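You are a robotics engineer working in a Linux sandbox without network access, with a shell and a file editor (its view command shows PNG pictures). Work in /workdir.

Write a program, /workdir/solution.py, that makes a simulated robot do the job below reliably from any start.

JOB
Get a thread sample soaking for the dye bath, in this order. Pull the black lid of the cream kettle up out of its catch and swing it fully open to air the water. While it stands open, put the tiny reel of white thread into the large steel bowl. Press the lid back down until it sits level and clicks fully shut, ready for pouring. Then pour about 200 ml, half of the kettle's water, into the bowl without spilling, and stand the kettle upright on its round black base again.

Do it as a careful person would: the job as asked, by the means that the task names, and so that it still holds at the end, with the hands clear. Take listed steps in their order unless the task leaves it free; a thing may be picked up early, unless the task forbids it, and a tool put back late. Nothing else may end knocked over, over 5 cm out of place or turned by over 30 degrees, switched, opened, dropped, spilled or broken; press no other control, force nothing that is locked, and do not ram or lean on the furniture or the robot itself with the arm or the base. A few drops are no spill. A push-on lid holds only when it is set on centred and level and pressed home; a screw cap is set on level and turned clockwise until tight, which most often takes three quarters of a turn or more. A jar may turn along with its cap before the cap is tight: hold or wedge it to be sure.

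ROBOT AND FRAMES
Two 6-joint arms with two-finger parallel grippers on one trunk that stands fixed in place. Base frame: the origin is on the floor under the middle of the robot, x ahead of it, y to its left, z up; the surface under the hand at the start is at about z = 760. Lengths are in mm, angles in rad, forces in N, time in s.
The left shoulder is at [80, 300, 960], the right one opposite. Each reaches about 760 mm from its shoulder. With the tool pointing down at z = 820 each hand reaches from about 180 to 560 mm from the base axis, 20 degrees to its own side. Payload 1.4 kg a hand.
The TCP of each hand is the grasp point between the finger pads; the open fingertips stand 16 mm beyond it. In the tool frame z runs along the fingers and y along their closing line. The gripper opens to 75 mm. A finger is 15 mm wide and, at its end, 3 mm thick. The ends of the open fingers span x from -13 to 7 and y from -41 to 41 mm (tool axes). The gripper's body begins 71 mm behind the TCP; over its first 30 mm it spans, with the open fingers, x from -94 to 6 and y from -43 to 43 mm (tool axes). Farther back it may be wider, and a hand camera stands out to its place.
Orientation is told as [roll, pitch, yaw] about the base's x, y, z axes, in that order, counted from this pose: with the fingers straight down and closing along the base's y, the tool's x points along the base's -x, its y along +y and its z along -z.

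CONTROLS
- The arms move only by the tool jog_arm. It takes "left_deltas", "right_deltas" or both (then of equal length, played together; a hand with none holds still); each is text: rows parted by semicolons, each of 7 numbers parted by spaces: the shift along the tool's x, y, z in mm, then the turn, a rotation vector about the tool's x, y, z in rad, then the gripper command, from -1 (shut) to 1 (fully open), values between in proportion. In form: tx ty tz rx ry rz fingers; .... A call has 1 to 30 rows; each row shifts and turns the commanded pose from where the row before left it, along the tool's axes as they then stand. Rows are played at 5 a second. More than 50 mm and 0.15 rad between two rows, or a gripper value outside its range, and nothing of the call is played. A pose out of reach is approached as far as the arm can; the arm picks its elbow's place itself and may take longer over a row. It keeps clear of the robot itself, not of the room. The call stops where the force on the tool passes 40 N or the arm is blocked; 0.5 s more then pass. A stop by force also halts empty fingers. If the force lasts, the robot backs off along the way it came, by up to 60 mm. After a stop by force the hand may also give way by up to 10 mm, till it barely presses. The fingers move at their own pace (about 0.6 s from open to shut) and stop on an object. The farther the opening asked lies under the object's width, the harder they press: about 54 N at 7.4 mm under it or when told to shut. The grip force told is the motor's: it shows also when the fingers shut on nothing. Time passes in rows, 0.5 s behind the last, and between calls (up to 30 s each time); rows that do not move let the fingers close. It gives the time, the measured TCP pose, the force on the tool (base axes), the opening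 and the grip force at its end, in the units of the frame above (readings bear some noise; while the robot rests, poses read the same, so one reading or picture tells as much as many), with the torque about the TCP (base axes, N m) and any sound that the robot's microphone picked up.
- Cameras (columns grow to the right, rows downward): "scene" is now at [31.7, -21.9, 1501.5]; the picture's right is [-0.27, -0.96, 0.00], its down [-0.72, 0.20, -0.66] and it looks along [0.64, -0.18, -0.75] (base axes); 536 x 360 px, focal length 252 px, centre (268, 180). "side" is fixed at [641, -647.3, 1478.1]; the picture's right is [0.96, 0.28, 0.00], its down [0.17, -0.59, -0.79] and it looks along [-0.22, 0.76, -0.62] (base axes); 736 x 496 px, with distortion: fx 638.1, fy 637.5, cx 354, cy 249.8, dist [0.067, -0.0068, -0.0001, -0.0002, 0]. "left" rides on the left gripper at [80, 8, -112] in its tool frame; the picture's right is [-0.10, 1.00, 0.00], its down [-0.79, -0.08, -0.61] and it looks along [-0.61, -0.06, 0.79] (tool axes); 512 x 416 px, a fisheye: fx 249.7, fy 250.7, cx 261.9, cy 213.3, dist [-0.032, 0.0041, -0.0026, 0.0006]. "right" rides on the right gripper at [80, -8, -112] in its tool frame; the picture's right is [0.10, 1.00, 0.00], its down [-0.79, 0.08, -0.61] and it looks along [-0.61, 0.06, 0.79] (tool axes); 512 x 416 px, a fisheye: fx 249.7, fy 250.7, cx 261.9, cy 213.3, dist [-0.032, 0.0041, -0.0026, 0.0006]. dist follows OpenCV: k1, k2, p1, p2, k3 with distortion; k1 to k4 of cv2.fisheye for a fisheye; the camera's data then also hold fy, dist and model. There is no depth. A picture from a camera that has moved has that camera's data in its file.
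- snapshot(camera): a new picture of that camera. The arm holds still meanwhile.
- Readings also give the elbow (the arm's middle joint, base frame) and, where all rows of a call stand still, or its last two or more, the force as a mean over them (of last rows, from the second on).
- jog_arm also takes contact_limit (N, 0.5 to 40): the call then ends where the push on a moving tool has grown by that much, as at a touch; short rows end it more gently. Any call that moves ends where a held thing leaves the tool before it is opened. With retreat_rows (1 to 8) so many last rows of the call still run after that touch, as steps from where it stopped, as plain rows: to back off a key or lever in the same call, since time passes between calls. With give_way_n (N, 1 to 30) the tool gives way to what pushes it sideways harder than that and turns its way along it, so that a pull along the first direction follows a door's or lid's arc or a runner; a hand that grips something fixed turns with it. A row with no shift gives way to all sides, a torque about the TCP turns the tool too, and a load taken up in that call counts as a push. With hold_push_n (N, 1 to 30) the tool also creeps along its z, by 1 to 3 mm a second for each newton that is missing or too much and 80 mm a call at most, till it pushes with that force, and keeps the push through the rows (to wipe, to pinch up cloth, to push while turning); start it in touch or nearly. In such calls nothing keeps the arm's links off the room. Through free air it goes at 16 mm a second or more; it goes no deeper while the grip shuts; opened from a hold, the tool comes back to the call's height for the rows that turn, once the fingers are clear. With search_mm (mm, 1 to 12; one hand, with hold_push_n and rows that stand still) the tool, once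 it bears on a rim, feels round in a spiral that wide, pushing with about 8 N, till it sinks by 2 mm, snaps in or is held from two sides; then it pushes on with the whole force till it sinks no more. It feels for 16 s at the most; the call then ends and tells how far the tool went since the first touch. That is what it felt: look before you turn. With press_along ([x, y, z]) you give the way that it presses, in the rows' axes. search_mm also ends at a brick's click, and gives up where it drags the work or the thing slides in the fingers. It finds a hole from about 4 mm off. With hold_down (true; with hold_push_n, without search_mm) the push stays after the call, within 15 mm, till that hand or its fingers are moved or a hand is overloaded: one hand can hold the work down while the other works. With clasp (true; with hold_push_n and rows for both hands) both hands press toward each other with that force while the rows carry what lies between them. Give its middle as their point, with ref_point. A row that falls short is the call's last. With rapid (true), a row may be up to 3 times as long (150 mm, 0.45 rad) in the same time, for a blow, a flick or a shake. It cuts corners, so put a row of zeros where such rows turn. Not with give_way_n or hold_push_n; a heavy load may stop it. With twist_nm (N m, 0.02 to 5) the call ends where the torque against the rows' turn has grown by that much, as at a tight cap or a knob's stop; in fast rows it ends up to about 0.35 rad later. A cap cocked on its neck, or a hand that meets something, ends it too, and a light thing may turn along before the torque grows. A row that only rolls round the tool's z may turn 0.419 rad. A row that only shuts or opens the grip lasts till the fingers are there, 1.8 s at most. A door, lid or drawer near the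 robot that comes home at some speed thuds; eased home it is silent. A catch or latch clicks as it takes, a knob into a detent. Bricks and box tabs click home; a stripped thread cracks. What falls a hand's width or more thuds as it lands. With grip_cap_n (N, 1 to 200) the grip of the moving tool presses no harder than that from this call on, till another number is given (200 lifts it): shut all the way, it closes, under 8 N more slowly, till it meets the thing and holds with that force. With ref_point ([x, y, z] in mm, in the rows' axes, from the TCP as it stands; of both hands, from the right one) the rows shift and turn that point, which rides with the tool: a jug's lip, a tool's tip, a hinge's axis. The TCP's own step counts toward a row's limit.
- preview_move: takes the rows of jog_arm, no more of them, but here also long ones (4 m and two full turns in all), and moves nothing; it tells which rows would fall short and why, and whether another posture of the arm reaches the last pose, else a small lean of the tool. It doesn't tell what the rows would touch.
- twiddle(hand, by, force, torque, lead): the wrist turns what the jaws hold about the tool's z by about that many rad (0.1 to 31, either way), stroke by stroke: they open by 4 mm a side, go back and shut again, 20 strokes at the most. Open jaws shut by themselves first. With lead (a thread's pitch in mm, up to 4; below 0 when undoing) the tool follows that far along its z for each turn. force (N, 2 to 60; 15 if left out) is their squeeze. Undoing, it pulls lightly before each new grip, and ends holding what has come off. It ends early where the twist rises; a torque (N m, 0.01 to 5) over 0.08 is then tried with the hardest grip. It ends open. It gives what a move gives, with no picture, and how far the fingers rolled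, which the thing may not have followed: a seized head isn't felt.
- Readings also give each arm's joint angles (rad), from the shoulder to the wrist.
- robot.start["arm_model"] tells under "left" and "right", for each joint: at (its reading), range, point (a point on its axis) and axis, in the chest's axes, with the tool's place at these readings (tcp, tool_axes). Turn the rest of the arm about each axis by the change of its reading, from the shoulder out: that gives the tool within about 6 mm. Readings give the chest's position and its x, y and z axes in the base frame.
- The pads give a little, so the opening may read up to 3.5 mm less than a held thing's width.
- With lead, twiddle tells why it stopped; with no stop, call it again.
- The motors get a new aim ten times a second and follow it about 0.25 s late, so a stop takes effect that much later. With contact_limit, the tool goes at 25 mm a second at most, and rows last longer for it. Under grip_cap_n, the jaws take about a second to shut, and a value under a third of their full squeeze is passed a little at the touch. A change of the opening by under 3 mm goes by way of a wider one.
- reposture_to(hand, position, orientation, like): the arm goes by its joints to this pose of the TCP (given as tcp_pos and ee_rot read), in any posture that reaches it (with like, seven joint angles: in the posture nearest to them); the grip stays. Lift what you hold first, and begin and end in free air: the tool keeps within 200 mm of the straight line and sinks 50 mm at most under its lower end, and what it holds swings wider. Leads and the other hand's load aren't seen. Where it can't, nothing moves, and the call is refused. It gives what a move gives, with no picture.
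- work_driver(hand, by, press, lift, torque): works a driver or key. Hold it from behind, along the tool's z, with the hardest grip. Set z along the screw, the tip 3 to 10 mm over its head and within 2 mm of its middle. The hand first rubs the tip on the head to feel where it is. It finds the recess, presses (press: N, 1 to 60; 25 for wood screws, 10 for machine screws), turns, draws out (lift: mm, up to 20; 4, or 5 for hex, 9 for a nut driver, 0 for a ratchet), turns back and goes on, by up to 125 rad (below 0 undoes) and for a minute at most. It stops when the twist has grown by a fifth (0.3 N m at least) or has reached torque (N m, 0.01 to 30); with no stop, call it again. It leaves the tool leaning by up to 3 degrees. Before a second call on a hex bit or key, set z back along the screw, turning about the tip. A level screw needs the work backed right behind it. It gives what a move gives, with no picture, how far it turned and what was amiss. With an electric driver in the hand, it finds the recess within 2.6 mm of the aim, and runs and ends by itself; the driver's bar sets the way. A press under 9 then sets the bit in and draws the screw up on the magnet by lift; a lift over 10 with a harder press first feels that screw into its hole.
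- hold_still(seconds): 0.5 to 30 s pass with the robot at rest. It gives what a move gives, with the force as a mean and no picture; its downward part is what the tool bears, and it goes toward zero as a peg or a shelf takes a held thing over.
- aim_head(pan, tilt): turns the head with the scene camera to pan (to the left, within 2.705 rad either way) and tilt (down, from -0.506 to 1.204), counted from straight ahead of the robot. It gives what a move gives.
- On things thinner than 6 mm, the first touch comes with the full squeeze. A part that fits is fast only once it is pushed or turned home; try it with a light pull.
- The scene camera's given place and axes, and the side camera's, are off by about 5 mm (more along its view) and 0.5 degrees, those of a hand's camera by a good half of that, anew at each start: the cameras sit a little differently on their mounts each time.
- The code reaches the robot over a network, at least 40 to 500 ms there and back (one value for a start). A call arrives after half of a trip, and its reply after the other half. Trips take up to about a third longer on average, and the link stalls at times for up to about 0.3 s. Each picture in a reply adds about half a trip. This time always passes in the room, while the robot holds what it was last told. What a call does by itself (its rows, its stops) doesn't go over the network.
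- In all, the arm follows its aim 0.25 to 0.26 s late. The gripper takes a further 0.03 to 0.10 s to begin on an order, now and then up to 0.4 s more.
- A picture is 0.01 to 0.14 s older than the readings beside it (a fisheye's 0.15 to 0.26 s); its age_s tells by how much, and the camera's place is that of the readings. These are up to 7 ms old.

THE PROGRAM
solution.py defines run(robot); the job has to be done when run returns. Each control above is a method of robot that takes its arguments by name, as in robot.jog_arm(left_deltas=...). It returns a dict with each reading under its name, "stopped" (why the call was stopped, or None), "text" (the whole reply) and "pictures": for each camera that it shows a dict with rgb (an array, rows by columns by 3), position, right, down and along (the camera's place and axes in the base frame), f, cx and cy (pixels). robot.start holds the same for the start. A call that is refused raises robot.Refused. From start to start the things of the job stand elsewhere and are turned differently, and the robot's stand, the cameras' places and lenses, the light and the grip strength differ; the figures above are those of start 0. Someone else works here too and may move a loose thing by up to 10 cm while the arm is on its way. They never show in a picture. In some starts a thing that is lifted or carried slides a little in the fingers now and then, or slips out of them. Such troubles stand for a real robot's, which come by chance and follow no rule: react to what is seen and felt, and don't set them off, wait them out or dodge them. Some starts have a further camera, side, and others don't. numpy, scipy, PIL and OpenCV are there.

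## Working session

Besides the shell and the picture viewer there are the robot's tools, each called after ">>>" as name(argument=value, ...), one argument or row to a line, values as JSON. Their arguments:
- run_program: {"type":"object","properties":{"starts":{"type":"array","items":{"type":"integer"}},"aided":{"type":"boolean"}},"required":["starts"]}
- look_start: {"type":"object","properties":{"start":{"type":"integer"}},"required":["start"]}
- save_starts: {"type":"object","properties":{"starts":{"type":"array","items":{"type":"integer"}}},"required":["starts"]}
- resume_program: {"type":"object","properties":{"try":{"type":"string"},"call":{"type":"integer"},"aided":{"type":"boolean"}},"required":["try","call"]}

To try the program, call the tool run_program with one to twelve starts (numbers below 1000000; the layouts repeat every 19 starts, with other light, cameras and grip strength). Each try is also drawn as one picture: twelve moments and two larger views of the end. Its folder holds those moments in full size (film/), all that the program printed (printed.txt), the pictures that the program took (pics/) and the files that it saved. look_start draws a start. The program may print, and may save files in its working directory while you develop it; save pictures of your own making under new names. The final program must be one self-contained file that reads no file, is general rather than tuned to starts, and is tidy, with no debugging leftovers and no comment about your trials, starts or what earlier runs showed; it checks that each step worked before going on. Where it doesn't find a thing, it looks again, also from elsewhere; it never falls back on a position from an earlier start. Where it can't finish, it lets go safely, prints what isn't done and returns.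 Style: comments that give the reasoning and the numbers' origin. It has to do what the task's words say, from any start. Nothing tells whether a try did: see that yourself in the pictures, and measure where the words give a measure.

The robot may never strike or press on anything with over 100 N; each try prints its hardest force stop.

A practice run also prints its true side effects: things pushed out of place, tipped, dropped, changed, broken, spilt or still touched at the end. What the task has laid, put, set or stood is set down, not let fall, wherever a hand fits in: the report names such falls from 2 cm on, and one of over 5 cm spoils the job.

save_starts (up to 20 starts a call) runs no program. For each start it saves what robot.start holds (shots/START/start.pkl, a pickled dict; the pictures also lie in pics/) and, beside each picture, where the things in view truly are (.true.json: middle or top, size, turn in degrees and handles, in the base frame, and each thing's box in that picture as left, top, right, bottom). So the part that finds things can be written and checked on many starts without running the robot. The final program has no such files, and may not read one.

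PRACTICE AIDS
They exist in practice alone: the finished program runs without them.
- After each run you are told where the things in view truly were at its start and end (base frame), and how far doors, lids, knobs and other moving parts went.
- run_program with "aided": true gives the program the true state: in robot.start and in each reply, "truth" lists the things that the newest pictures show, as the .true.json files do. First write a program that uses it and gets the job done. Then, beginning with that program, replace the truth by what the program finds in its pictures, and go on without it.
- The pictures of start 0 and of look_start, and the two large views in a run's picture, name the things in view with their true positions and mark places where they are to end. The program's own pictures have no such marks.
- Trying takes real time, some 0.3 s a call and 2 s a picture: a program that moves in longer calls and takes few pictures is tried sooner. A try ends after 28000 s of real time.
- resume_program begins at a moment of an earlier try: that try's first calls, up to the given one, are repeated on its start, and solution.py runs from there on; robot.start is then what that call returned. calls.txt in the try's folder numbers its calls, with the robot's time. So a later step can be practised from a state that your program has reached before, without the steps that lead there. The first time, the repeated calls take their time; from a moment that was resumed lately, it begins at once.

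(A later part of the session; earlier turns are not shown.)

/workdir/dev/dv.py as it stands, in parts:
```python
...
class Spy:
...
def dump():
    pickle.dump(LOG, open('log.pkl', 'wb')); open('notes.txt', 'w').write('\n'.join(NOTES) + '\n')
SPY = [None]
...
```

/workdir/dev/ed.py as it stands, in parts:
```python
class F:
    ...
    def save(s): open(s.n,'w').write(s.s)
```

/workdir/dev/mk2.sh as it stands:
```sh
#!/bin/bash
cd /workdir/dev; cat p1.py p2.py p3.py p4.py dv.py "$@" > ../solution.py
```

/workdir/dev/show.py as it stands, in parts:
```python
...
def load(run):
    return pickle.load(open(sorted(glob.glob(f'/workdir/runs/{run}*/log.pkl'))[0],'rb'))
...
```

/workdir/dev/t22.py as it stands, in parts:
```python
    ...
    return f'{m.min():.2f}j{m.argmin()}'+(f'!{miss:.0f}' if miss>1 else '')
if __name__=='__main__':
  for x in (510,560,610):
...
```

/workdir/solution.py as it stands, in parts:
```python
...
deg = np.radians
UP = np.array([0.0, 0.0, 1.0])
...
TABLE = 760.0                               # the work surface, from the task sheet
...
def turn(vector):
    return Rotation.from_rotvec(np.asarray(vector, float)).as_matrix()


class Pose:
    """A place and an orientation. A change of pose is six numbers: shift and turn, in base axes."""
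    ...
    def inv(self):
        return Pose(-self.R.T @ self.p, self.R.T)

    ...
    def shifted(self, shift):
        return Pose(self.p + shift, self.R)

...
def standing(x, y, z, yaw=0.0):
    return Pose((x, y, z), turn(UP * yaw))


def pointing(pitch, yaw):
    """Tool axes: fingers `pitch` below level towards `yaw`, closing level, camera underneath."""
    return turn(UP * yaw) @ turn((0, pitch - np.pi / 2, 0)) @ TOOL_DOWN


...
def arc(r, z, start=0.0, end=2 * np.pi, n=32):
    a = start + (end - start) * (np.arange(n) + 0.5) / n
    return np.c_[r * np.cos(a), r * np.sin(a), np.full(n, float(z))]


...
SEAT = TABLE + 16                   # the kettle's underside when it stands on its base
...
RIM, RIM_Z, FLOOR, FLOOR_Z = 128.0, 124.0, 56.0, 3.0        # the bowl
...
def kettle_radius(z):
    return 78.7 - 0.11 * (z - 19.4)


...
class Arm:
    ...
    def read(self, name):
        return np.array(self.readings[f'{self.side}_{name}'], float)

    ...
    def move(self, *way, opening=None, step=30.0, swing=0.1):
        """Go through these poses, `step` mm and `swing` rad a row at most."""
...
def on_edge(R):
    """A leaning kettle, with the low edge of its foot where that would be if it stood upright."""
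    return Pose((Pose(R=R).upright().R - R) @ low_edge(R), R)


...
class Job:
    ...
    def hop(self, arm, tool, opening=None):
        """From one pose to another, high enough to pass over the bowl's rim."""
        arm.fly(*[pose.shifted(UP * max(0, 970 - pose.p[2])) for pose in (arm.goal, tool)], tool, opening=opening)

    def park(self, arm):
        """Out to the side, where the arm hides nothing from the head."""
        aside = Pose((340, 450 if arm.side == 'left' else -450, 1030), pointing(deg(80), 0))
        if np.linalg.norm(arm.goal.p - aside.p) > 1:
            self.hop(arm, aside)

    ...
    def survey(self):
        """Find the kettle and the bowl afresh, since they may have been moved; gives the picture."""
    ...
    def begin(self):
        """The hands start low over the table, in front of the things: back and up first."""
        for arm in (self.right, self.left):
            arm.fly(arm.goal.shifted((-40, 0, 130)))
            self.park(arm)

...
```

>>> run_program(
  starts=[141447,714649,557117,102104,732590,182653,306486,813735,809761,754442],
)

```text
start 141447: the program ran to its end; ended at 293 s after 181 calls; force stops 0; side effects: none; picture: runs/043_start141447/film.png
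truly, at the start (base frame, mm): kettle lid middle [561.0, -143.0, 975.0], turned to -0.0 degrees (shut 0.0, open 82.0); thread spool middle [405.0, 132.0, 781.0], turned 65.0 degrees; dye bowl middle [580.0, 120.0, 822.0], turned -90.0 degrees; kettle middle [560.0, -171.0, 874.0], turned -90.0 degrees; kettle base top [560.0, -140.0, 777.0], turned 0.0 degrees; kettle switch middle [463.0, -195.0, 798.0], turned to 0.0 degrees (shut 0.0, open 14.0); kettle plug middle [540.0, -380.0, 781.0], turned -90.0 degrees; kettle base cord middle [569.0, -268.0, 769.0]; kettle base middle [560.0, -140.0, 771.0], turned -90.0 degrees; ball winder core middle [740.0, -180.0, 807.0], turned -90.0 degrees; ball winder core middle [800.0, -260.0, 807.0], turned -90.0 degrees; taut yarn hank middle [676.0, 600.0, 813.0], turned -90.0 degrees; ball winder crank middle [660.0, -620.0, 823.0], turned to 0.0 degrees (shut 0.0, open 360.0)
truly, at the end (base frame, mm): kettle lid middle [560.0, -145.0, 975.0], turned to -0.0 degrees (shut 0.0, open 82.0); thread spool middle [617.0, 119.0, 778.0], turned 135.0 degrees; dye bowl middle [580.0, 120.0, 822.0], turned -90.0 degrees; kettle middle [559.0, -173.0, 874.0], turned -90.0 degrees; kettle plug middle [540.0, -380.0, 781.0], turned -90.0 degrees; kettle switch middle [462.0, -197.0, 798.0], turned to 0.0 degrees (shut 0.0, open 14.0); kettle base cord middle [569.0, -268.0, 769.0]; ball winder crank middle [660.0, -620.0, 823.0], turned to 0.0 degrees (shut 0.0, open 360.0); taut yarn hank middle [676.0, 600.0, 813.0], turned -90.0 degrees
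truly, parts that move: kettle lid turns from 0 (shut) to 82 (open) degrees: -0 at the start, -0 to 82 on the way, -0 at the end; kettle switch turns from 0 (shut) to 14 (open) degrees: 0 at the start, 0 to 0 on the way, 0 at the end; ball winder crank turns from 0 (shut) to 360 (open) degrees: 0 at the start, 0 to 0 on the way, 0 at the end; ball winder chuck turns from 0 (shut) to 360 (open) degrees: 0 at the start, 0 to 0 on the way, 0 at the end
done

start 714649: the program ran to its end; ended at 288 s after 171 calls; force stops 0; side effects: none; picture: runs/043_start714649/film.png
truly, at the start (base frame, mm): kettle lid middle [611.0, -143.0, 975.0], turned to -0.0 degrees (shut 0.0, open 82.0); thread spool middle [461.0, 237.0, 781.0], turned -60.0 degrees; dye bowl middle [645.0, 112.0, 822.0], turned -10.0 degrees; kettle middle [610.0, -171.0, 874.0], turned -90.0 degrees; kettle switch middle [513.0, -195.0, 798.0], turned to 0.0 degrees (shut 0.0, open 14.0); kettle plug middle [590.0, -380.0, 781.0], turned -90.0 degrees; kettle base cord middle [619.0, -268.0, 769.0]; kettle base middle [610.0, -140.0, 771.0], turned -90.0 degrees; ball winder core middle [790.0, -180.0, 807.0], turned -90.0 degrees
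truly, at the end (base frame, mm): kettle lid middle [613.0, -143.0, 975.0], turned to -0.0 degrees (shut 0.0, open 82.0); thread spool middle [682.0, 101.0, 778.0], turned 138.0 degrees; dye bowl middle [645.0, 112.0, 822.0], turned -10.0 degrees; kettle middle [612.0, -171.0, 874.0], turned -90.0 degrees; kettle plug middle [590.0, -380.0, 781.0], turned -90.0 degrees; kettle switch middle [516.0, -196.0, 798.0], turned to 0.0 degrees (shut 0.0, open 14.0); kettle base cord middle [619.0, -268.0, 769.0]
truly, parts that move: kettle lid turns from 0 (shut) to 82 (open) degrees: -0 at the start, -0 to 82 on the way, -0 at the end; kettle switch turns from 0 (shut) to 14 (open) degrees: 0 at the start, 0 to 0 on the way, 0 at the end; ball winder crank turns from 0 (shut) to 360 (open) degrees: 0 at the start, 0 to 0 on the way, 0 at the end; ball winder chuck turns from 0 (shut) to 360 (open) degrees: 0 at the start, 0 to 0 on the way, 0 at the end
done

start 557117: the program ran to its end; ended at 344 s after 209 calls; force stops 0; side effects: none; picture: runs/043_start557117/film.png
truly, at the start (base frame, mm): kettle lid middle [611.0, -143.0, 975.0], turned to -0.0 degrees (shut 0.0, open 82.0); thread spool middle [412.0, 168.0, 781.0], turned -135.0 degrees; dye bowl middle [638.0, 132.0, 822.0], turned -10.0 degrees; kettle middle [610.0, -171.0, 874.0], turned -90.0 degrees; kettle switch middle [513.0, -195.0, 798.0], turned to 0.0 degrees (shut 0.0, open 14.0); kettle plug middle [590.0, -380.0, 781.0], turned -90.0 degrees; kettle base cord middle [619.0, -268.0, 769.0]; kettle base middle [610.0, -140.0, 771.0], turned -90.0 degrees; ball winder core middle [790.0, -180.0, 807.0], turned -90.0 degrees
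truly, at the end (base frame, mm): kettle lid middle [610.0, -144.0, 975.0], turned to -0.0 degrees (shut 0.0, open 82.0); thread spool middle [676.0, 128.0, 778.0], turned 139.0 degrees; dye bowl middle [638.0, 132.0, 822.0], turned -10.0 degrees; kettle middle [611.0, -172.0, 874.0], turned -88.0 degrees; kettle plug middle [590.0, -380.0, 781.0], turned -90.0 degrees; kettle switch middle [515.0, -199.0, 798.0], turned to 0.0 degrees (shut 0.0, open 14.0); kettle base cord middle [619.0, -268.0, 769.0]
truly, parts that move: kettle lid turns from 0 (shut) to 82 (open) degrees: -0 at the start, -0 to 82 on the way, -0 at the end; kettle switch turns from 0 (shut) to 14 (open) degrees: 0 at the start, 0 to 0 on the way, 0 at the end; ball winder crank turns from 0 (shut) to 360 (open) degrees: 0 at the start, 0 to 0 on the way, 0 at the end; ball winder chuck turns from 0 (shut) to 360 (open) degrees: 0 at the start, 0 to 0 on the way, 0 at the end
put the reel into the bowl: the reel is being moved
done

start 102104: the program ran to its end; ended at 297 s after 216 calls; force stops 0; side effects: none; picture: runs/043_start102104/film.png
truly, at the start (base frame, mm): kettle lid middle [511.0, -143.0, 975.0], turned to -0.0 degrees (shut 0.0, open 82.0); thread spool middle [352.0, 285.0, 781.0], turned -145.0 degrees; dye bowl middle [520.0, 107.0, 822.0], turned -84.0 degrees; kettle middle [510.0, -171.0, 874.0], turned -90.0 degrees; kettle switch middle [413.0, -195.0, 798.0], turned to 0.0 degrees (shut 0.0, open 14.0); kettle plug middle [490.0, -380.0, 781.0], turned -90.0 degrees; kettle base cord middle [519.0, -268.0, 769.0]; kettle base middle [510.0, -140.0, 771.0], turned -90.0 degrees; ball winder core middle [690.0, -180.0, 807.0],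 turned -90.0 degrees; ball winder core middle [750.0, -260.0, 807.0], turned -90.0 degrees; taut yarn hank middle [626.0, 600.0, 813.0], turned -90.0 degrees; ball winder crank middle [610.0, -620.0, 823.0], turned to 0.0 degrees (shut 0.0, open 360.0); ball winder chuck middle [760.0, -548.0, 811.0], turned to 0.0 degrees (shut 0.0, open 360.0); empty spool middle [750.0, -40.0, 811.0], turned -90.0 degrees
truly, at the end (base frame, mm): kettle lid middle [514.0, -144.0, 975.0], turned to -0.0 degrees (shut 0.0, open 82.0); thread spool middle [560.0, 124.0, 788.0], turned 135.0 degrees; dye bowl middle [520.0, 107.0, 822.0], turned -84.0 degrees; kettle middle [514.0, -172.0, 874.0], turned -88.0 degrees; kettle plug middle [490.0, -380.0, 781.0], turned -90.0 degrees; kettle switch middle [418.0, -199.0, 798.0], turned to 0.0 degrees (shut 0.0, open 14.0); kettle base cord middle [519.0, -268.0, 769.0]; ball winder crank middle [610.0, -620.0, 823.0], turned to 0.0 degrees (shut 0.0, open 360.0); taut yarn hank middle [626.0, 600.0, 813.0], turned -90.0 degrees; kettle base middle [510.0, -140.0, 771.0], turned -90.0 degrees
truly, parts that move: kettle lid turns from 0 (shut) to 82 (open) degrees: -0 at the start, -0 to 82 on the way, -0 at the end; kettle switch turns from 0 (shut) to 14 (open) degrees: 0 at the start, 0 to 0 on the way, 0 at the end; ball winder crank turns from 0 (shut) to 360 (open) degrees: 0 at the start, 0 to 0 on the way, 0 at the end; ball winder chuck turns from 0 (shut) to 360 (open) degrees: 0 at the start, 0 to 0 on the way, 0 at the end
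pour and stand the kettle back: the kettle has slid in the fingers
done

start 732590: the program ran to its end; ended at 355 s after 180 calls; force stops 0; side effects: none; picture: runs/043_start732590/film.png
truly, at the start (base frame, mm): kettle lid middle [611.0, -143.0, 975.0], turned to -0.0 degrees (shut 0.0, open 82.0); thread spool middle [454.0, 37.0, 781.0], turned -80.0 degrees; dye bowl middle [637.0, 129.0, 822.0], turned 172.0 degrees; kettle middle [610.0, -171.0, 874.0], turned -90.0 degrees; kettle switch middle [513.0, -195.0, 798.0], turned to 0.0 degrees (shut 0.0, open 14.0); kettle plug middle [590.0, -380.0, 781.0], turned -90.0 degrees; kettle base cord middle [619.0, -268.0, 769.0]; kettle base middle [610.0, -140.0, 771.0], turned -90.0 degrees; ball winder core middle [790.0, -180.0, 807.0], turned -90.0 degrees
truly, at the end (base frame, mm): kettle lid middle [610.0, -143.0, 975.0], turned to -0.0 degrees (shut 0.0, open 82.0); thread spool middle [673.0, 134.0, 778.0], turned 126.0 degrees; dye bowl middle [637.0, 129.0, 822.0], turned 172.0 degrees; kettle middle [609.0, -171.0, 874.0], turned -92.0 degrees; kettle plug middle [590.0, -380.0, 781.0], turned -90.0 degrees; kettle switch middle [512.0, -192.0, 798.0], turned to 0.0 degrees (shut 0.0, open 14.0); kettle base cord middle [619.0, -268.0, 769.0]
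truly, parts that move: kettle lid turns from 0 (shut) to 82 (open) degrees: -0 at the start, -0 to 82 on the way, -0 at the end; kettle switch turns from 0 (shut) to 14 (open) degrees: 0 at the start, 0 to 0 on the way, 0 at the end; ball winder crank turns from 0 (shut) to 360 (open) degrees: 0 at the start, 0 to 0 on the way, 0 at the end; ball winder chuck turns from 0 (shut) to 360 (open) degrees: 0 at the start, 0 to 0 on the way, 0 at the end
done

start 182653: the program ran to its end; ended at 311 s after 170 calls; force stops 0; side effects: none; picture: runs/043_start182653/film.png
truly, at the start (base frame, mm): kettle lid middle [561.0, -193.0, 975.0], turned to -0.0 degrees (shut 0.0, open 82.0); thread spool middle [413.0, 156.0, 781.0], turned 133.0 degrees; dye bowl middle [603.0, 82.0, 822.0], turned 83.0 degrees; kettle middle [560.0, -221.0, 874.0], turned -90.0 degrees; kettle switch middle [463.0, -245.0, 798.0], turned to 0.0 degrees (shut 0.0, open 14.0); kettle base cord middle [569.0, -318.0, 769.0]; kettle plug middle [540.0, -430.0, 781.0], turned -90.0 degrees; kettle base middle [560.0, -190.0, 771.0], turned -90.0 degrees; ball winder core middle [740.0, -230.0, 807.0], turned -90.0 degrees; taut yarn hank middle [676.0, 550.0, 813.0], turned -90.0 degrees; ball winder core middle [800.0, -310.0, 807.0], turned -90.0 degrees
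truly, at the end (base frame, mm): kettle lid middle [560.0, -193.0, 975.0], turned to -0.0 degrees (shut 0.0, open 82.0); thread spool middle [640.0, 76.0, 778.0], turned -54.0 degrees; dye bowl middle [603.0, 82.0, 822.0], turned 83.0 degrees; kettle middle [563.0, -221.0, 874.0], turned -83.0 degrees; kettle plug middle [540.0, -430.0, 781.0], turned -90.0 degrees; kettle switch middle [471.0, -257.0, 798.0], turned to 0.0 degrees (shut 0.0, open 14.0); kettle base cord middle [569.0, -318.0, 769.0]; taut yarn hank middle [676.0, 550.0, 813.0], turned -90.0 degrees; kettle base middle [560.0, -190.0, 771.0], turned -90.0 degrees; ball winder crank middle [660.0, -670.0, 823.0], turned to 0.0 degrees (shut 0.0, open 360.0)
truly, parts that move: kettle lid turns from 0 (shut) to 82 (open) degrees: -0 at the start, -0 to 82 on the way, -0 at the end; kettle switch turns from 0 (shut) to 14 (open) degrees: 0 at the start, 0 to 0 on the way, 0 at the end; ball winder crank turns from 0 (shut) to 360 (open) degrees: 0 at the start, 0 to 0 on the way, 0 at the end; ball winder chuck turns from 0 (shut) to 360 (open) degrees: 0 at the start, 0 to 0 on the way, 0 at the end
done

start 306486: the program ran to its end; ended at 336 s after 237 calls; force stops 0; side effects: none; picture: runs/043_start306486/film.png
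truly, at the start (base frame, mm): kettle lid middle [611.0, -143.0, 975.0], turned to -0.0 degrees (shut 0.0, open 82.0); thread spool middle [399.0, 265.0, 781.0], turned -158.0 degrees; dye bowl middle [640.0, 106.0, 822.0], turned 4.0 degrees; kettle middle [610.0, -171.0, 874.0], turned -90.0 degrees; kettle switch middle [513.0, -195.0, 798.0], turned to 0.0 degrees (shut 0.0, open 14.0); kettle plug middle [590.0, -380.0, 781.0], turned -90.0 degrees; kettle base cord middle [619.0, -268.0, 769.0]; kettle base middle [610.0, -140.0, 771.0], turned -90.0 degrees; ball winder core middle [790.0, -180.0, 807.0], turned -90.0 degrees; ball winder crank middle [710.0, -620.0, 823.0], turned to 0.0 degrees (shut 0.0, open 360.0)
truly, at the end (base frame, mm): kettle lid middle [610.0, -145.0, 975.0], turned to -0.0 degrees (shut 0.0, open 82.0); thread spool middle [654.0, 132.0, 778.0], turned -86.0 degrees; dye bowl middle [628.0, 142.0, 822.0], turned -2.0 degrees; kettle middle [610.0, -173.0, 874.0], turned -89.0 degrees; kettle plug middle [590.0, -380.0, 781.0], turned -90.0 degrees; kettle switch middle [514.0, -198.0, 798.0], turned to 0.0 degrees (shut 0.0, open 14.0); kettle base cord middle [619.0, -268.0, 769.0]
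truly, parts that move: kettle lid turns from 0 (shut) to 82 (open) degrees: -0 at the start, -0 to 82 on the way, -0 at the end; kettle switch turns from 0 (shut) to 14 (open) degrees: 0 at the start, 0 to 0 on the way, 0 at the end; ball winder crank turns from 0 (shut) to 360 (open) degrees: 0 at the start, 0 to 0 on the way, 0 at the end; ball winder chuck turns from 0 (shut) to 360 (open) degrees: 0 at the start, 0 to 0 on the way, 0 at the end
pour and stand the kettle back: the kettle has slid in the fingers
done

start 813735: the program ran to its end; ended at 250 s after 176 calls; force stops 0; side effects: none; picture: runs/043_start813735/film.png
truly, at the start (base frame, mm): kettle lid middle [611.0, -143.0, 975.0], turned to -0.0 degrees (shut 0.0, open 82.0); thread spool middle [394.0, 193.0, 781.0], turned 99.0 degrees; dye bowl middle [654.0, 111.0, 822.0], turned -171.0 degrees; kettle middle [610.0, -171.0, 874.0], turned -90.0 degrees; kettle switch middle [513.0, -195.0, 798.0], turned to 0.0 degrees (shut 0.0, open 14.0); kettle plug middle [590.0, -380.0, 781.0], turned -90.0 degrees; kettle base cord middle [619.0, -268.0, 769.0]; kettle base middle [610.0, -140.0, 771.0], turned -90.0 degrees; ball winder core middle [790.0, -180.0, 807.0], turned -90.0 degrees
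truly, at the end (base frame, mm): kettle lid middle [607.0, -141.0, 975.0], turned to -0.0 degrees (shut 0.0, open 82.0); thread spool middle [690.0, 99.0, 778.0], turned -43.0 degrees; dye bowl middle [654.0, 111.0, 822.0], turned -171.0 degrees; kettle middle [607.0, -169.0, 874.0], turned -88.0 degrees; kettle plug middle [590.0, -380.0, 781.0], turned -90.0 degrees; kettle switch middle [512.0, -196.0, 798.0], turned to 0.0 degrees (shut 0.0, open 14.0); kettle base cord middle [619.0, -267.0, 769.0]
truly, parts that move: kettle lid turns from 0 (shut) to 82 (open) degrees: -0 at the start, -0 to 82 on the way, -0 at the end; kettle switch turns from 0 (shut) to 14 (open) degrees: 0 at the start, 0 to 0 on the way, 0 at the end; ball winder crank turns from 0 (shut) to 360 (open) degrees: 0 at the start, 0 to 0 on the way, 0 at the end; ball winder chuck turns from 0 (shut) to 360 (open) degrees: 0 at the start, 0 to 0 on the way, 0 at the end
done

start 809761: the program ran to its end; ended at 242 s after 179 calls; force stops 0; side effects: none; picture: runs/043_start809761/film.png
truly, at the start (base frame, mm): kettle lid middle [561.0, -143.0, 975.0], turned to -0.0 degrees (shut 0.0, open 82.0); thread spool middle [393.0, 220.0, 781.0], turned -48.0 degrees; dye bowl middle [580.0, 120.0, 822.0], turned -90.0 degrees; kettle middle [560.0, -171.0, 874.0], turned -90.0 degrees; kettle switch middle [463.0, -195.0, 798.0], turned to 0.0 degrees (shut 0.0, open 14.0); kettle plug middle [540.0, -380.0, 781.0], turned -90.0 degrees; kettle base cord middle [569.0, -268.0, 769.0]; kettle base middle [560.0, -140.0, 771.0], turned -90.0 degrees; ball winder core middle [740.0, -180.0, 807.0], turned -90.0 degrees; ball winder core middle [800.0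, -260.0, 807.0], turned -90.0 degrees; taut yarn hank middle [676.0, 600.0, 813.0], turned -90.0 degrees; ball winder crank middle [660.0, -620.0, 823.0], turned to 0.0 degrees (shut 0.0, open 360.0)
truly, at the end (base frame, mm): kettle lid middle [559.0, -143.0, 975.0], turned to -0.0 degrees (shut 0.0, open 82.0); thread spool middle [602.0, 118.0, 778.0], turned 130.0 degrees; dye bowl middle [580.0, 120.0, 822.0], turned -90.0 degrees; kettle middle [559.0, -171.0, 874.0], turned -90.0 degrees; kettle plug middle [540.0, -380.0, 781.0], turned -90.0 degrees; kettle switch middle [462.0, -195.0, 798.0], turned to 0.0 degrees (shut 0.0, open 14.0); kettle base cord middle [569.0, -268.0, 769.0]; ball winder crank middle [660.0, -620.0, 823.0], turned to 0.0 degrees (shut 0.0, open 360.0); taut yarn hank middle [676.0, 600.0, 813.0], turned -90.0 degrees
truly, parts that move: kettle lid turns from 0 (shut) to 82 (open) degrees: -0 at the start, -0 to 82 on the way, -0 at the end; kettle switch turns from 0 (shut) to 14 (open) degrees: 0 at the start, 0 to 0 on the way, 0 at the end; ball winder crank turns from 0 (shut) to 360 (open) degrees: 0 at the start, 0 to 0 on the way, 0 at the end; ball winder chuck turns from 0 (shut) to 360 (open) degrees: 0 at the start, 0 to 0 on the way, 0 at the end; spool winder run key slides from 0 (shut) to 2 (open) mm: -0 at the start, -0 to -0 on the way, -0 at the end
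done

start 754442: the program ran to its end; ended at 294 s after 181 calls; force stops 0; side effects: none; picture: runs/043_start754442/film.png
truly, at the start (base frame, mm): kettle lid middle [561.0, -143.0, 975.0], turned to -0.0 degrees (shut 0.0, open 82.0); thread spool middle [412.0, 257.0, 781.0], turned 84.0 degrees; dye bowl middle [580.0, 120.0, 822.0], turned -90.0 degrees; kettle middle [560.0, -171.0, 874.0], turned -90.0 degrees; kettle switch middle [463.0, -195.0, 798.0], turned to 0.0 degrees (shut 0.0, open 14.0); kettle plug middle [540.0, -380.0, 781.0], turned -90.0 degrees; kettle base cord middle [569.0, -268.0, 769.0]; kettle base middle [560.0, -140.0, 771.0], turned -90.0 degrees; ball winder core middle [740.0, -180.0, 807.0], turned -90.0 degrees; ball winder core middle [800.0, -260.0, 807.0], turned -90.0 degrees; ball winder crank middle [660.0, -620.0, 823.0], turned to 0.0 degrees (shut 0.0, open 360.0); taut yarn hank middle [676.0, 600.0, 813.0], turned -90.0 degrees
truly, at the end (base frame, mm): kettle lid middle [559.0, -143.0, 975.0], turned to -0.0 degrees (shut 0.0, open 82.0); thread spool middle [607.0, 125.0, 778.0], turned -34.0 degrees; dye bowl middle [580.0, 120.0, 822.0], turned -90.0 degrees; kettle middle [560.0, -171.0, 874.0], turned -87.0 degrees; kettle plug middle [540.0, -380.0, 781.0], turned -90.0 degrees; kettle switch middle [465.0, -201.0, 798.0], turned to 0.0 degrees (shut 0.0, open 14.0); kettle base cord middle [569.0, -268.0, 769.0]; ball winder crank middle [660.0, -620.0, 823.0], turned to 0.0 degrees (shut 0.0, open 360.0); taut yarn hank middle [676.0, 600.0, 813.0], turned -90.0 degrees
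truly, parts that move: kettle lid turns from 0 (shut) to 82 (open) degrees: -0 at the start, -0 to 82 on the way, -0 at the end; kettle switch turns from 0 (shut) to 14 (open) degrees: 0 at the start, 0 to 0 on the way, 0 at the end; ball winder crank turns from 0 (shut) to 360 (open) degrees: 0 at the start, 0 to 0 on the way, 0 at the end; ball winder chuck turns from 0 (shut) to 360 (open) degrees: 0 at the start, 0 to 0 on the way, 0 at the end; spool winder run key slides from 0 (shut) to 2 (open) mm: -0 at the start, -0 to -0 on the way, -0 at the end
done
```

```bash
cd /workdir/runs && ls 043_start306486/pics | grep png | tr '\n' ' '; echo; ls 043_start306486/film; python3 -c "
from PIL import Image; import glob
print(Image.open(sorted(glob.glob('043_start306486/film/*.png'))[-1]).size)"; cat $(ls 043_start306486/pics/*scene.json | tail -1); ls 043_start102104/pics | grep png | tr '\n' ' '
```

```text
000_left.png 000_right.png 000_scene.png 000_side.png 007_scene.png 010_right.png 012_right.png 016_right.png 019_right.png 031_right.png 036_scene.png 039_scene.png 041_left.png 046_left.png 048_left.png 062_left.png 065_left.png 076_left.png 082_scene.png 085_right.png 088_right.png 092_right.png 094_right.png 106_right.png 110_scene.png 114_left.png 117_right.png 120_right.png 125_left.png 127_left.png 129_left.png 132_left.png 134_left.png 136_left.png 138_left.png 141_left.png 143_left.png 145_left.png 147_left.png 149_left.png 152_left.png 154_left.png 156_left.png 158_left.png 160_left.png 162_left.png 169_left.png 171_left.png 178_scene.png 181_left.png 186_right.png 189_right.png 194_left.png 196_left.png 199_left.png 201_left.png 203_left.png 205_left.png 207_left.png 209_left.png 211_left.png 214_left.png 216_left.png 218_left.png 220_left.png 222_left.png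 224_left.png 226_left.png 229_left.png 231_left.png 233_left.png 235_left.png 238_left.png 240_left.png 242_left.png 244_left.png 246_left.png 248_left.png 250_left.png 252_left.png 254_left.png 257_left.png 259_left.png 261_left.png 263_left.png 265_left.png 269_left.png 
00_0s.png
01_23s.png
02_40s.png
03_57s.png
04_84s.png
05_109s.png
06_124s.png
07_159s.png
08_197s.png
09_242s.png
10_285s.png
11_336s.png
(640, 400)
{"position": [31.7, 3.8, 1497.3], "right": [0.0498, -0.9988, 0.0], "down": [-0.7818, -0.039, -0.6223], "along": [0.6216, 0.031, -0.7828], "f": 271.8, "cx": 268.0, "cy": 180.0, "age_s": 0.12}000_left.png 000_right.png 000_scene.png 000_side.png 007_scene.png 010_right.png 012_right.png 016_right.png 018_right.png 030_right.png 034_scene.png 037_scene.png 039_left.png 043_left.png 046_left.png 057_left.png 060_left.png 071_left.png 076_scene.png 079_right.png 081_right.png 084_right.png 087_right.png 100_right.png 103_scene.png 107_left.png 110_right.png 112_right.png 118_left.png 120_left.png 122_left.png 124_left.png 127_left.png 129_left.png 131_left.png 133_left.png 135_left.png 137_left.png 140_left.png 142_left.png 144_left.png 150_left.png 157_scene.png 159_left.png 162_right.png 164_right.png 168_left.png 170_left.png 172_left.png 175_left.png 177_left.png 179_left.png 181_left.png 183_left.png 185_left.png 187_left.png 190_left.png 192_left.png 194_left.png 196_left.png 198_left.png 200_left.png 202_left.png 205_left.png 207_left.png 209_left.png 211_left.png 214_left.png 216_left.png 218_left.png 220_left.png 222_left.png 224_left.png 226_left.png 228_left.png 230_left.png 233_left.png 235_left.png 237_left.png 239_left.png 241_left.png 245_left.png 
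```

```bash
cd /workdir/dev && cat > strip.py <<'E'
#!/usr/bin/env python3
import sys,glob,cv2,numpy as np
from PIL import Image
run=sys.argv[1]; ims=[]
for n in sys.argv[2:]:
    f=glob.glob(f'/workdir/runs/{run}/pics/{int(n):03d}_*.png')[0]; im=np.array(Image.open(f).convert('RGB'))
    if 'scene' in f: im=cv2.resize(im[60:260,160:400],(300,250))
    else: im=cv2.resize(np.ascontiguousarray(im[::-1,::-1][150:416,70:390]),(300,250))
    im=(255*(im/255.)**.8).astype(np.uint8); cv2.putText(im,n,(4,16),0,.55,(255,255,0),2); ims.append(im)
while len(ims)%5: ims.append(0*ims[0])
Image.fromarray(np.vstack([np.hstack(ims[i:i+5]) for i in range(0,len(ims),5)])).save('/tmp/a.png')
E
chmod +x strip.py; ./strip.py 043_start306486 125 132 134 136 138 141 143 145 147 149 152 154 156 158 160 162 169 171 178 181; cp /tmp/a.png /tmp/b.png; ./strip.py 043_start102104 118 120 122 124 127 129 131 133 135 137 140 142 144 150 157
```

```text
(no output)
```

View /tmp/b.png

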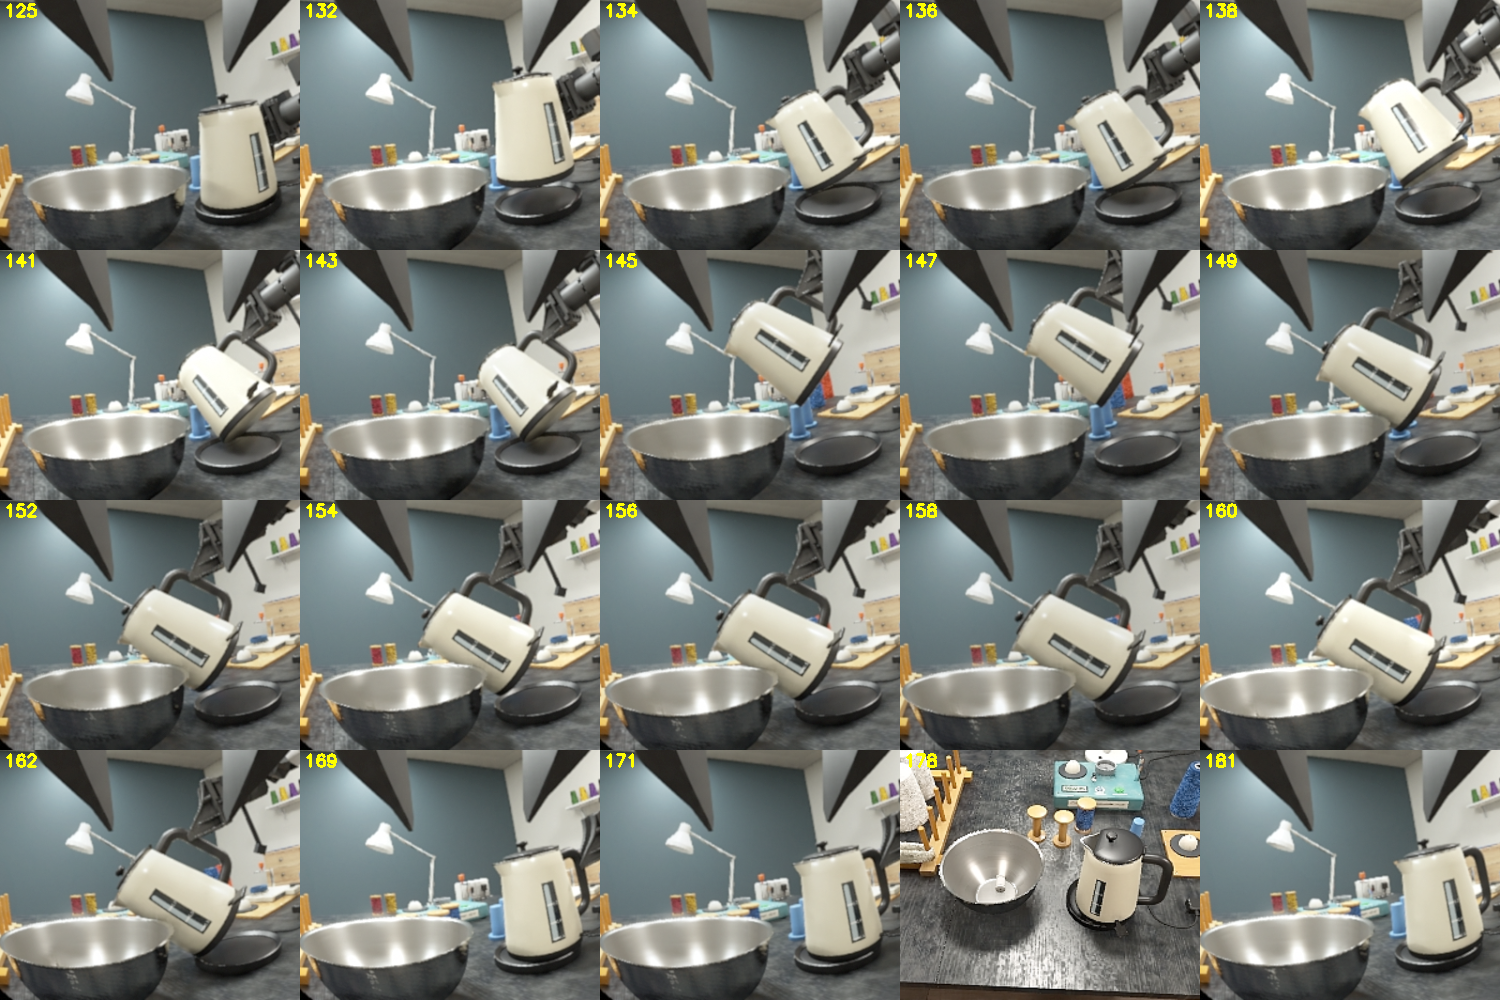

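View /tmp/a.png

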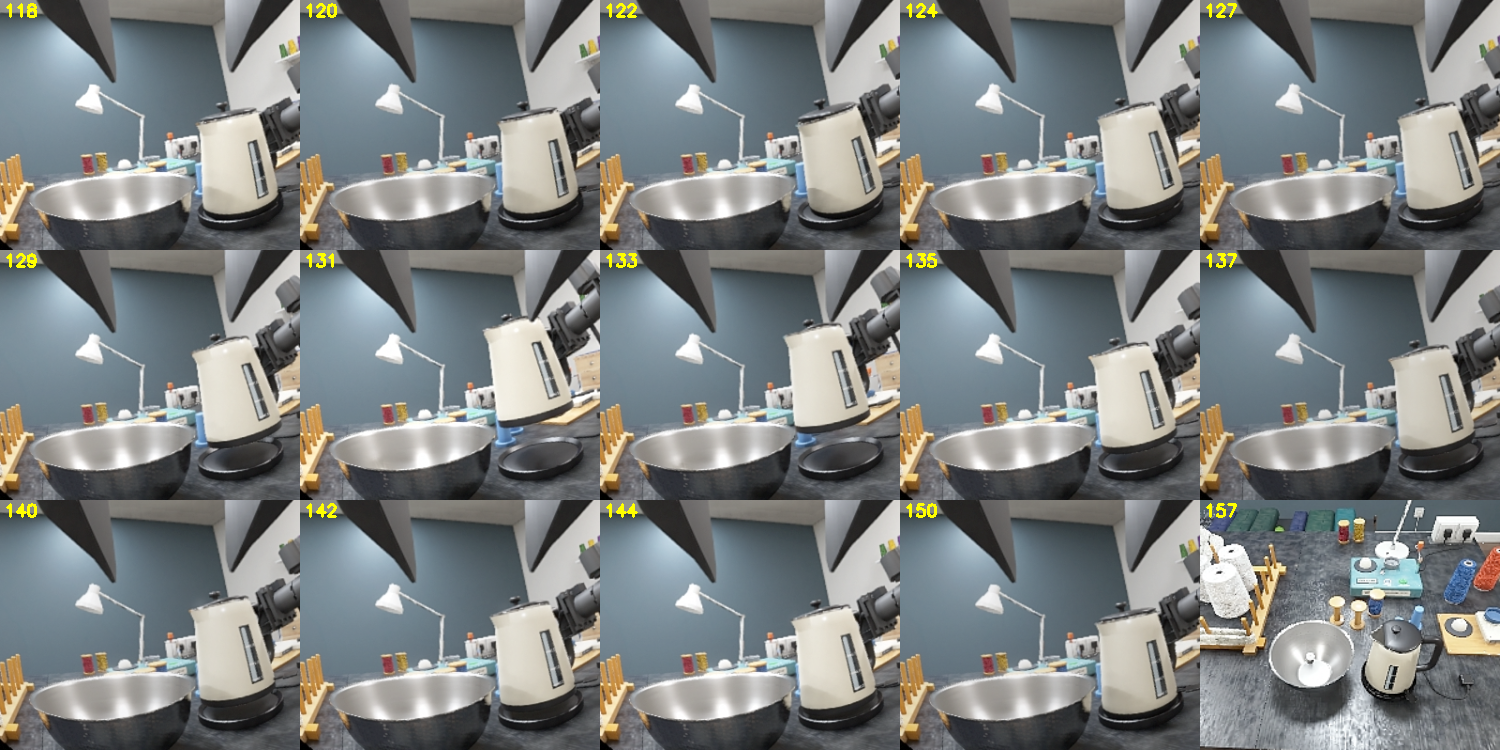

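```bash
cd /workdir/runs && grep -E 'watch|hold|TROUBLE|skipped|off' 040_start11707/notes.txt | sed -n 1,44p | cut -c1-110; ls -d *1003*
```

```text
#105 t=162 watch 0.89 true [ 609.3 -143.   776. ] tilt 0.06 lean -0.1 | fit-true [-9.  15.3  0.3] [-0.3  0.2 -
#105 t=162 hold [-142.3  -21.8   87.4] 2.52 False
#107 t=164 watch 0.90 true [ 609.6 -137.1  779.9] tilt -2.51 lean 0.2 | fit-true [-9.4 15.   0.6] [-0.8 -0.   
#107 t=164 hold [-141.2  -23.7   92.3] 3.25 False
#109 t=166 watch 0.88 true [ 597.1 -141.6  782.3] tilt -2.01 lean 3.4 | fit-true [-8.6 14.5  0.7] [-0.9 -0.2 -
#109 t=166 hold [-140.6  -24.6   93.7] 3.36 False
#111 t=168 watch 0.88 true [ 610.9 -142.3  829.5] tilt -1.45 lean 1.1 | fit-true [-9.  14.2 -1.1] [-1.1 -0.2 -
#111 t=168 hold [-141.1  -24.2   95. ] 3.38 False
#113 t=170 watch 0.84 true [ 622.4 -161.   849.7] tilt 11.31 lean 0.7 | fit-true [-9.4 14.6 -1.2] [-0.5  0.2  
#113 t=170 hold [-139.   -22.4   93. ] 3.08 False
#115 t=171 watch 0.77 true [ 630.  -234.8  861.2] tilt 51.20 lean 4.1 | fit-true [-0.8 53.   7.9] [10.5 -3.6  
#115 t=171 hold [-134.3  -23.6   86.7] 19.28 True
#117 t=178 watch 0.81 true [ 623.8 -166.6  864.2] tilt 26.99 lean 10.2 | fit-true [-11.4  15.5  -0.4] [-0.4  0
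#117 t=178 hold [-136.5  -28.8  111.3] 19.46 True
#119 t=182 watch 0.81 true [ 623.7 -167.1  864.3] tilt 27.09 lean 10.2 | fit-true [-11.   16.1  -0.1] [-0.4  0
#119 t=182 hold [-136.6  -28.8  111. ] 19.44 True
#119 t=182 TROUBLE pour and stand the kettle back the kettle has slid in the fingers
#121 t=183 watch 0.81 true [ 629.  -149.5  876.2] tilt 17.85 lean 12.0 | fit-true [-11.7  15.7  -1.1] [-0.7  0
#121 t=183 hold [-137.6  -28.7  113.7] 19.47 True
#123 t=185 watch 0.80 true [ 622.8 -147.6  856.2] tilt 6.45 lean 14.1 | fit-true [-17.8  17.5   1.8] [0.1 1.7 
#123 t=185 hold [-136.1  -27.   118. ] 19.63 True
#125 t=187 watch 0.78 true [ 624.  -148.6  858.5] tilt 6.94 lean 14.0 | fit-true [-12.3  17.2  -1.2] [-0.5  0.
#125 t=187 hold [-133.6  -27.   119.9] 20.58 True
#127 t=188 watch 0.80 true [ 628.4 -142.1  852.8] tilt 5.73 lean 10.2 | fit-true [-11.5  17.2   0.1] [-0.5  0.
#127 t=188 hold [-132.4  -27.2  116.5] 20.36 True
#129 t=190 watch 0.81 true [ 615.1 -142.7  833. ] tilt 5.74 lean 10.6 | fit-true [-10.1  15.9   0.1] [-0.7  0.
#129 t=190 hold [-131.5  -26.9  116.1] 20.37 True
#131 t=192 watch 0.81 true [ 618.  -139.3  830.8] tilt 5.27 lean 9.2 | fit-true [-9.7 14.9 -0.5] [-0.7  0.2  0
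#131 t=192 hold [-130.5  -26.3  114.9] 20.34 True
#133 t=194 watch 0.82 true [ 609.7 -140.3  814.8] tilt 5.93 lean 10.8 | fit-true [-9.2 14.9  1. ] [-0.5  0.2  
#133 t=194 hold [-130.   -26.2  114.5] 20.41 True
#135 t=195 watch 0.81 true [ 612.3 -139.8  804.9] tilt 5.82 lean 10.7 | fit-true [-9.5 14.3 -0.1] [-0.8  0.1 -
#135 t=195 hold [-130.   -26.3  115.3] 20.51 True
#137 t=197 watch 0.80 true [ 612.4 -140.   794.3] tilt 6.26 lean 11.0 | fit-true [-9.7 15.2  0.5] [-0.5  0.1  
#137 t=197 hold [-130.4  -27.   114.8] 20.36 True
#139 t=199 watch 0.79 true [ 613.4 -139.6  791.6] tilt 6.06 lean 10.8 | fit-true [-10.   15.2   0.7] [-0.6  0.
#139 t=199 hold [-130.7  -27.1  114.7] 20.30 True
#145 t=204 watch 0.83 true [ 610.3 -139.3  776.1] tilt -0.01 lean -0.1 | fit-true [-8.8 15.3 -0.2] [-0.3  0.4 
#145 t=204 hold [-134.1  -25.7  106.2] 15.06 True
#145 t=204 off [ 0.1  1.2 -0.2] [ -0.3   0.3 -15.3]
#165 t=236 watch 0.83 true [ 609.9 -138.7  776.2] tilt -0.18 lean -0.1 | fit-true [-8.8 14.6 -0.1] [-0.9  0.2 
#165 t=236 hold [-138.5  -25.9   86.3] 2.59 False
#167 t=238 watch 0.83 true [ 610.1 -136.9  777.6] tilt -1.28 lean 0.3 | fit-true [-8.5 15.6  0.6] [-0.7 -0.2  
#167 t=238 hold [-136.8  -27.3   91.2] 3.44 False
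026_start1003
028_start1003
029_start1003
030_start1003
031_start1003
032_start1003
033_start1003
```

```bash
cd /workdir/dev && cp ../solution.py final_v1.py && cat > e21.py <<'E'

def run(robot):
    SPY[0] = robot = Spy(robot)
    try:
        job = Job(robot); job.begin(); job.survey(); arm = job.left
        p = job.bowl.p + UP * 105
        job.hop(arm, Pose(p + (-20, 0, 0), pointing(deg(75), 0)), 10)
        arm.move(Pose(p + (-20, 185, 0), pointing(deg(75), 0)), step=10)
        arm.move(Pose(p + (-20, 150, 80), pointing(deg(75), 0)), step=10)
        job.park(arm)
    finally:
        dump()
E
./mk2.sh e21.py
```

```text
(no output)
```

>>> run_program(
  starts=[17],
  aided=true,
)

```text
start 17: the program ran to its end; ended at 31 s after 10 calls; force stops 0; side effects: dye bowl was pushed out of place; picture: runs/044_start17/film.png
truly, at the start (base frame, mm): kettle lid middle [511.0, -143.0, 975.0], turned to -0.0 degrees (shut 0.0, open 82.0); thread spool middle [352.0, 285.0, 781.0], turned -145.0 degrees; dye bowl middle [520.0, 107.0, 822.0], turned -84.0 degrees; kettle middle [510.0, -171.0, 874.0], turned -90.0 degrees; kettle switch middle [413.0, -195.0, 798.0], turned to 0.0 degrees (shut 0.0, open 14.0); kettle plug middle [490.0, -380.0, 781.0], turned -90.0 degrees; kettle base cord middle [519.0, -268.0, 769.0]; kettle base middle [510.0, -140.0, 771.0], turned -90.0 degrees; ball winder core middle [690.0, -180.0, 807.0], turned -90.0 degrees; ball winder core middle [750.0, -260.0, 807.0], turned -90.0 degrees; taut yarn hank middle [626.0, 600.0, 813.0], turned -90.0 degrees; ball winder crank middle [610.0, -620.0, 823.0], turned to 0.0 degrees (shut 0.0, open 360.0); empty spool middle [750.0, -40.0, 811.0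], turned -90.0 degrees; ball winder chuck middle [760.0, -548.0, 811.0], turned to 0.0 degrees (shut 0.0, open 360.0)
truly, at the end (base frame, mm): kettle lid middle [511.0, -143.0, 975.0], turned to -0.0 degrees (shut 0.0, open 82.0); thread spool middle [352.0, 285.0, 781.0], turned -145.0 degrees; dye bowl middle [497.0, 186.0, 822.0], turned -96.0 degrees; kettle middle [510.0, -171.0, 874.0], turned -90.0 degrees; kettle plug middle [490.0, -380.0, 781.0], turned -90.0 degrees; kettle switch middle [413.0, -195.0, 798.0], turned to 0.0 degrees (shut 0.0, open 14.0); kettle base cord middle [519.0, -268.0, 769.0]; ball winder crank middle [610.0, -620.0, 823.0], turned to 0.0 degrees (shut 0.0, open 360.0); taut yarn hank middle [626.0, 600.0, 813.0], turned -90.0 degrees; kettle base middle [510.0, -140.0, 771.0], turned -90.0 degrees
truly, parts that move: kettle lid turns from 0 (shut) to 82 (open) degrees: -0 at the start, -0 to -0 on the way, -0 at the end; kettle switch turns from 0 (shut) to 14 (open) degrees: 0 at the start, 0 to 0 on the way, 0 at the end; ball winder crank turns from 0 (shut) to 360 (open) degrees: 0 at the start, 0 to 0 on the way, 0 at the end; ball winder chuck turns from 0 (shut) to 360 (open) degrees: 0 at the start, 0 to 0 on the way, 0 at the end
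```

```bash
cd /workdir/dev && cp final_v1.py ../solution.py && cat e18.py; cat > t49.py <<'E'
exec(open('t22.py').read().split("if __name__")[0])
import glob
L=pickle.load(open('/workdir/runs/042_start21616/log.pkl','rb')); T={}
for e in L:
    for t in e['truth'] or []:
        if 'centre' in t and t['name'] in('empty spool','full spool','small yarn cone','ball winder core','kettle base cord'): T[(t['name'],tuple(np.subtract(t['centre'],(560,-140,760))))]=t.get('size')
for k,v in T.items(): print(k[0],np.array(k[1]),v)
def gap(k,bowl):
    x,y,z=k.inv()(bowl(arc(RIM,RIM_Z,n=72))).T
    return np.hypot(np.maximum(np.hypot(x,y)-kettle_radius(z),-99).clip(0),np.maximum(np.maximum(z-200,-z),0)).min() if (np.hypot(x,y)>kettle_radius(z))[(z>0)&(z<200)].all() else (np.hypot(x,y)-kettle_radius(z))[(z>0)&(z<200)].min()
home=standing(0,0,SEAT,np.pi/2)
for b in ((10,247),(43,272),(-3,262)):
  bowl=standing(*b,TABLE); print('bowl',b,'twist',list(range(-75,76,15)))
  for lean in (10,20,30,45,58):
    for sh in (0,30):
        print(lean,sh,[int(gap((home@on_edge(turn(UP*deg(tw))@turn((0,deg(lean),0)))).shifted((0,-sh,0)),bowl)) for tw in range(-75,76,15)])
E
python3 t49.py
```

```text
def run(robot):
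    global GRASP
    SPY[0] = robot = Spy(robot)
    QUIET[0] = True
    try:
        job = Job(robot); job.begin()
        good = GRASP; take = job.take_kettle; n = [0]
        tw = deg(40)
        def bad():
            global GRASP
            n[0] += 1
            if n[0] > 1: return take()
            arm, kettle = job.right, job.kettle
            arm.opening = 55
            g = Pose((-119, 0, 148), pointing(deg(15), deg(-90) + tw))
            for back in (120, 45):
                kettle, _ = job.look_from(arm, kettle @ g.back(back), kettle_shape(0), kettle, back > 100)
            arm.move(kettle @ g.back(-10), step=10); arm.settle(); arm.grip(10, 40)
            job.hold, job.free_lead = arm.goal.inv() @ job.kettle, arm.lead.copy()
            arm.move(); job.watch(False)
            for h in (0, 30, 60): job.carry(job.home.shifted(UP * h), False)
            note('TWIST', np.degrees(tw), job.hanging())
            raise Failed('test')
        job.take_kettle = bad
        job.poured = False
        job.pour = lambda: setattr(job, 'poured', True)
        print(job.attempt('pour', job.pour_water))
    finally:
        dump()
kettle base cord [   9. -128.    9.] None
ball winder core [180. -40.  47.] [58.0, 58.0, 95.0]
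empty spool [240. 100.  51.] [58.0, 58.0, 103.0]
ball winder core [ 240. -120.   47.] [58.0, 58.0, 95.0]
empty spool [260. 180.  51.] [58.0, 58.0, 103.0]
full spool [310.  30.  51.] [58.0, 58.0, 103.0]
small yarn cone [ 410. -310.   87.] [82.0, 82.0, 174.0]
bowl (10, 247) twist [-75, -60, -45, -30, -15, 0, 15, 30, 45, 60, 75]
10 0 [44, 40, 36, 34, 32, 31, 32, 34, 38, 41, 45]
10 30 [74, 70, 67, 64, 62, 61, 62, 64, 68, 71, 76]
20 0 [40, 32, 23, 17, 13, 11, 14, 18, 26, 34, 43]
20 30 [70, 62, 53, 46, 42, 41, 43, 48, 55, 64, 72]
30 0 [37, 24, 11, 0, -6, -8, -4, 3, 15, 28, 41]
30 30 [67, 54, 40, 28, 21, 19, 22, 31, 44, 58, 70]
45 0 [34, 15, -5, -24, -34, -38, -32, -18, 1, 22, 39]
45 30 [64, 44, 22, 1, -11, -14, -8, 6, 28, 50, 68]
58 0 [34, 11, -18, -44, -58, -61, -55, -37, -8, 19, 39]
58 30 [63, 39, 7, -22, -38, -43, -35, -14, 16, 46, 67]
bowl (43, 272) twist [-75, -60, -45, -30, -15, 0, 15, 30, 45, 60, 75]
10 0 [71, 67, 63, 61, 59, 60, 61, 64, 67, 71, 75]
10 30 [101, 97, 93, 91, 89, 89, 91, 94, 97, 101, 105]
20 0 [64, 56, 48, 42, 39, 39, 43, 50, 58, 66, 74]
20 30 [94, 86, 78, 72, 68, 68, 72, 78, 87, 95, 103]
30 0 [59, 46, 33, 23, 17, 18, 24, 35, 49, 62, 73]
30 30 [89, 76, 62, 51, 45, 45, 52, 63, 77, 90, 102]
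45 0 [54, 32, 10, -6, -15, -14, -4, 14, 37, 58, 72]
45 30 [84, 62, 38, 18, 8, 8, 19, 39, 64, 85, 101]
58 0 [51, 23, -8, -32, -43, -42, -29, -2, 29, 56, 71]
58 30 [81, 52, 17, -11, -24, -24, -9, 20, 54, 83, 99]
bowl (-3, 262) twist [-75, -60, -45, -30, -15, 0, 15, 30, 45, 60, 75]
10 0 [60, 56, 52, 49, 47, 46, 47, 48, 52, 55, 59]
10 30 [90, 86, 82, 79, 77, 76, 77, 79, 82, 85, 89]
20 0 [56, 48, 40, 32, 28, 26, 27, 32, 39, 47, 56]
20 30 [86, 78, 69, 62, 57, 55, 57, 62, 69, 77, 86]
30 0 [54, 41, 28, 16, 8, 5, 7, 15, 27, 40, 53]
30 30 [84, 71, 57, 44, 36, 32, 35, 43, 56, 70, 83]
45 0 [52, 34, 12, -8, -21, -26, -22, -9, 10, 32, 51]
45 30 [81, 62, 39, 17, 2, -3, 1, 16, 37, 61, 80]
58 0 [51, 30, 0, -29, -46, -52, -48, -31, -2, 27, 50]
58 30 [80, 58, 26, -6, -27, -34, -28, -8, 23, 55, 79]
```

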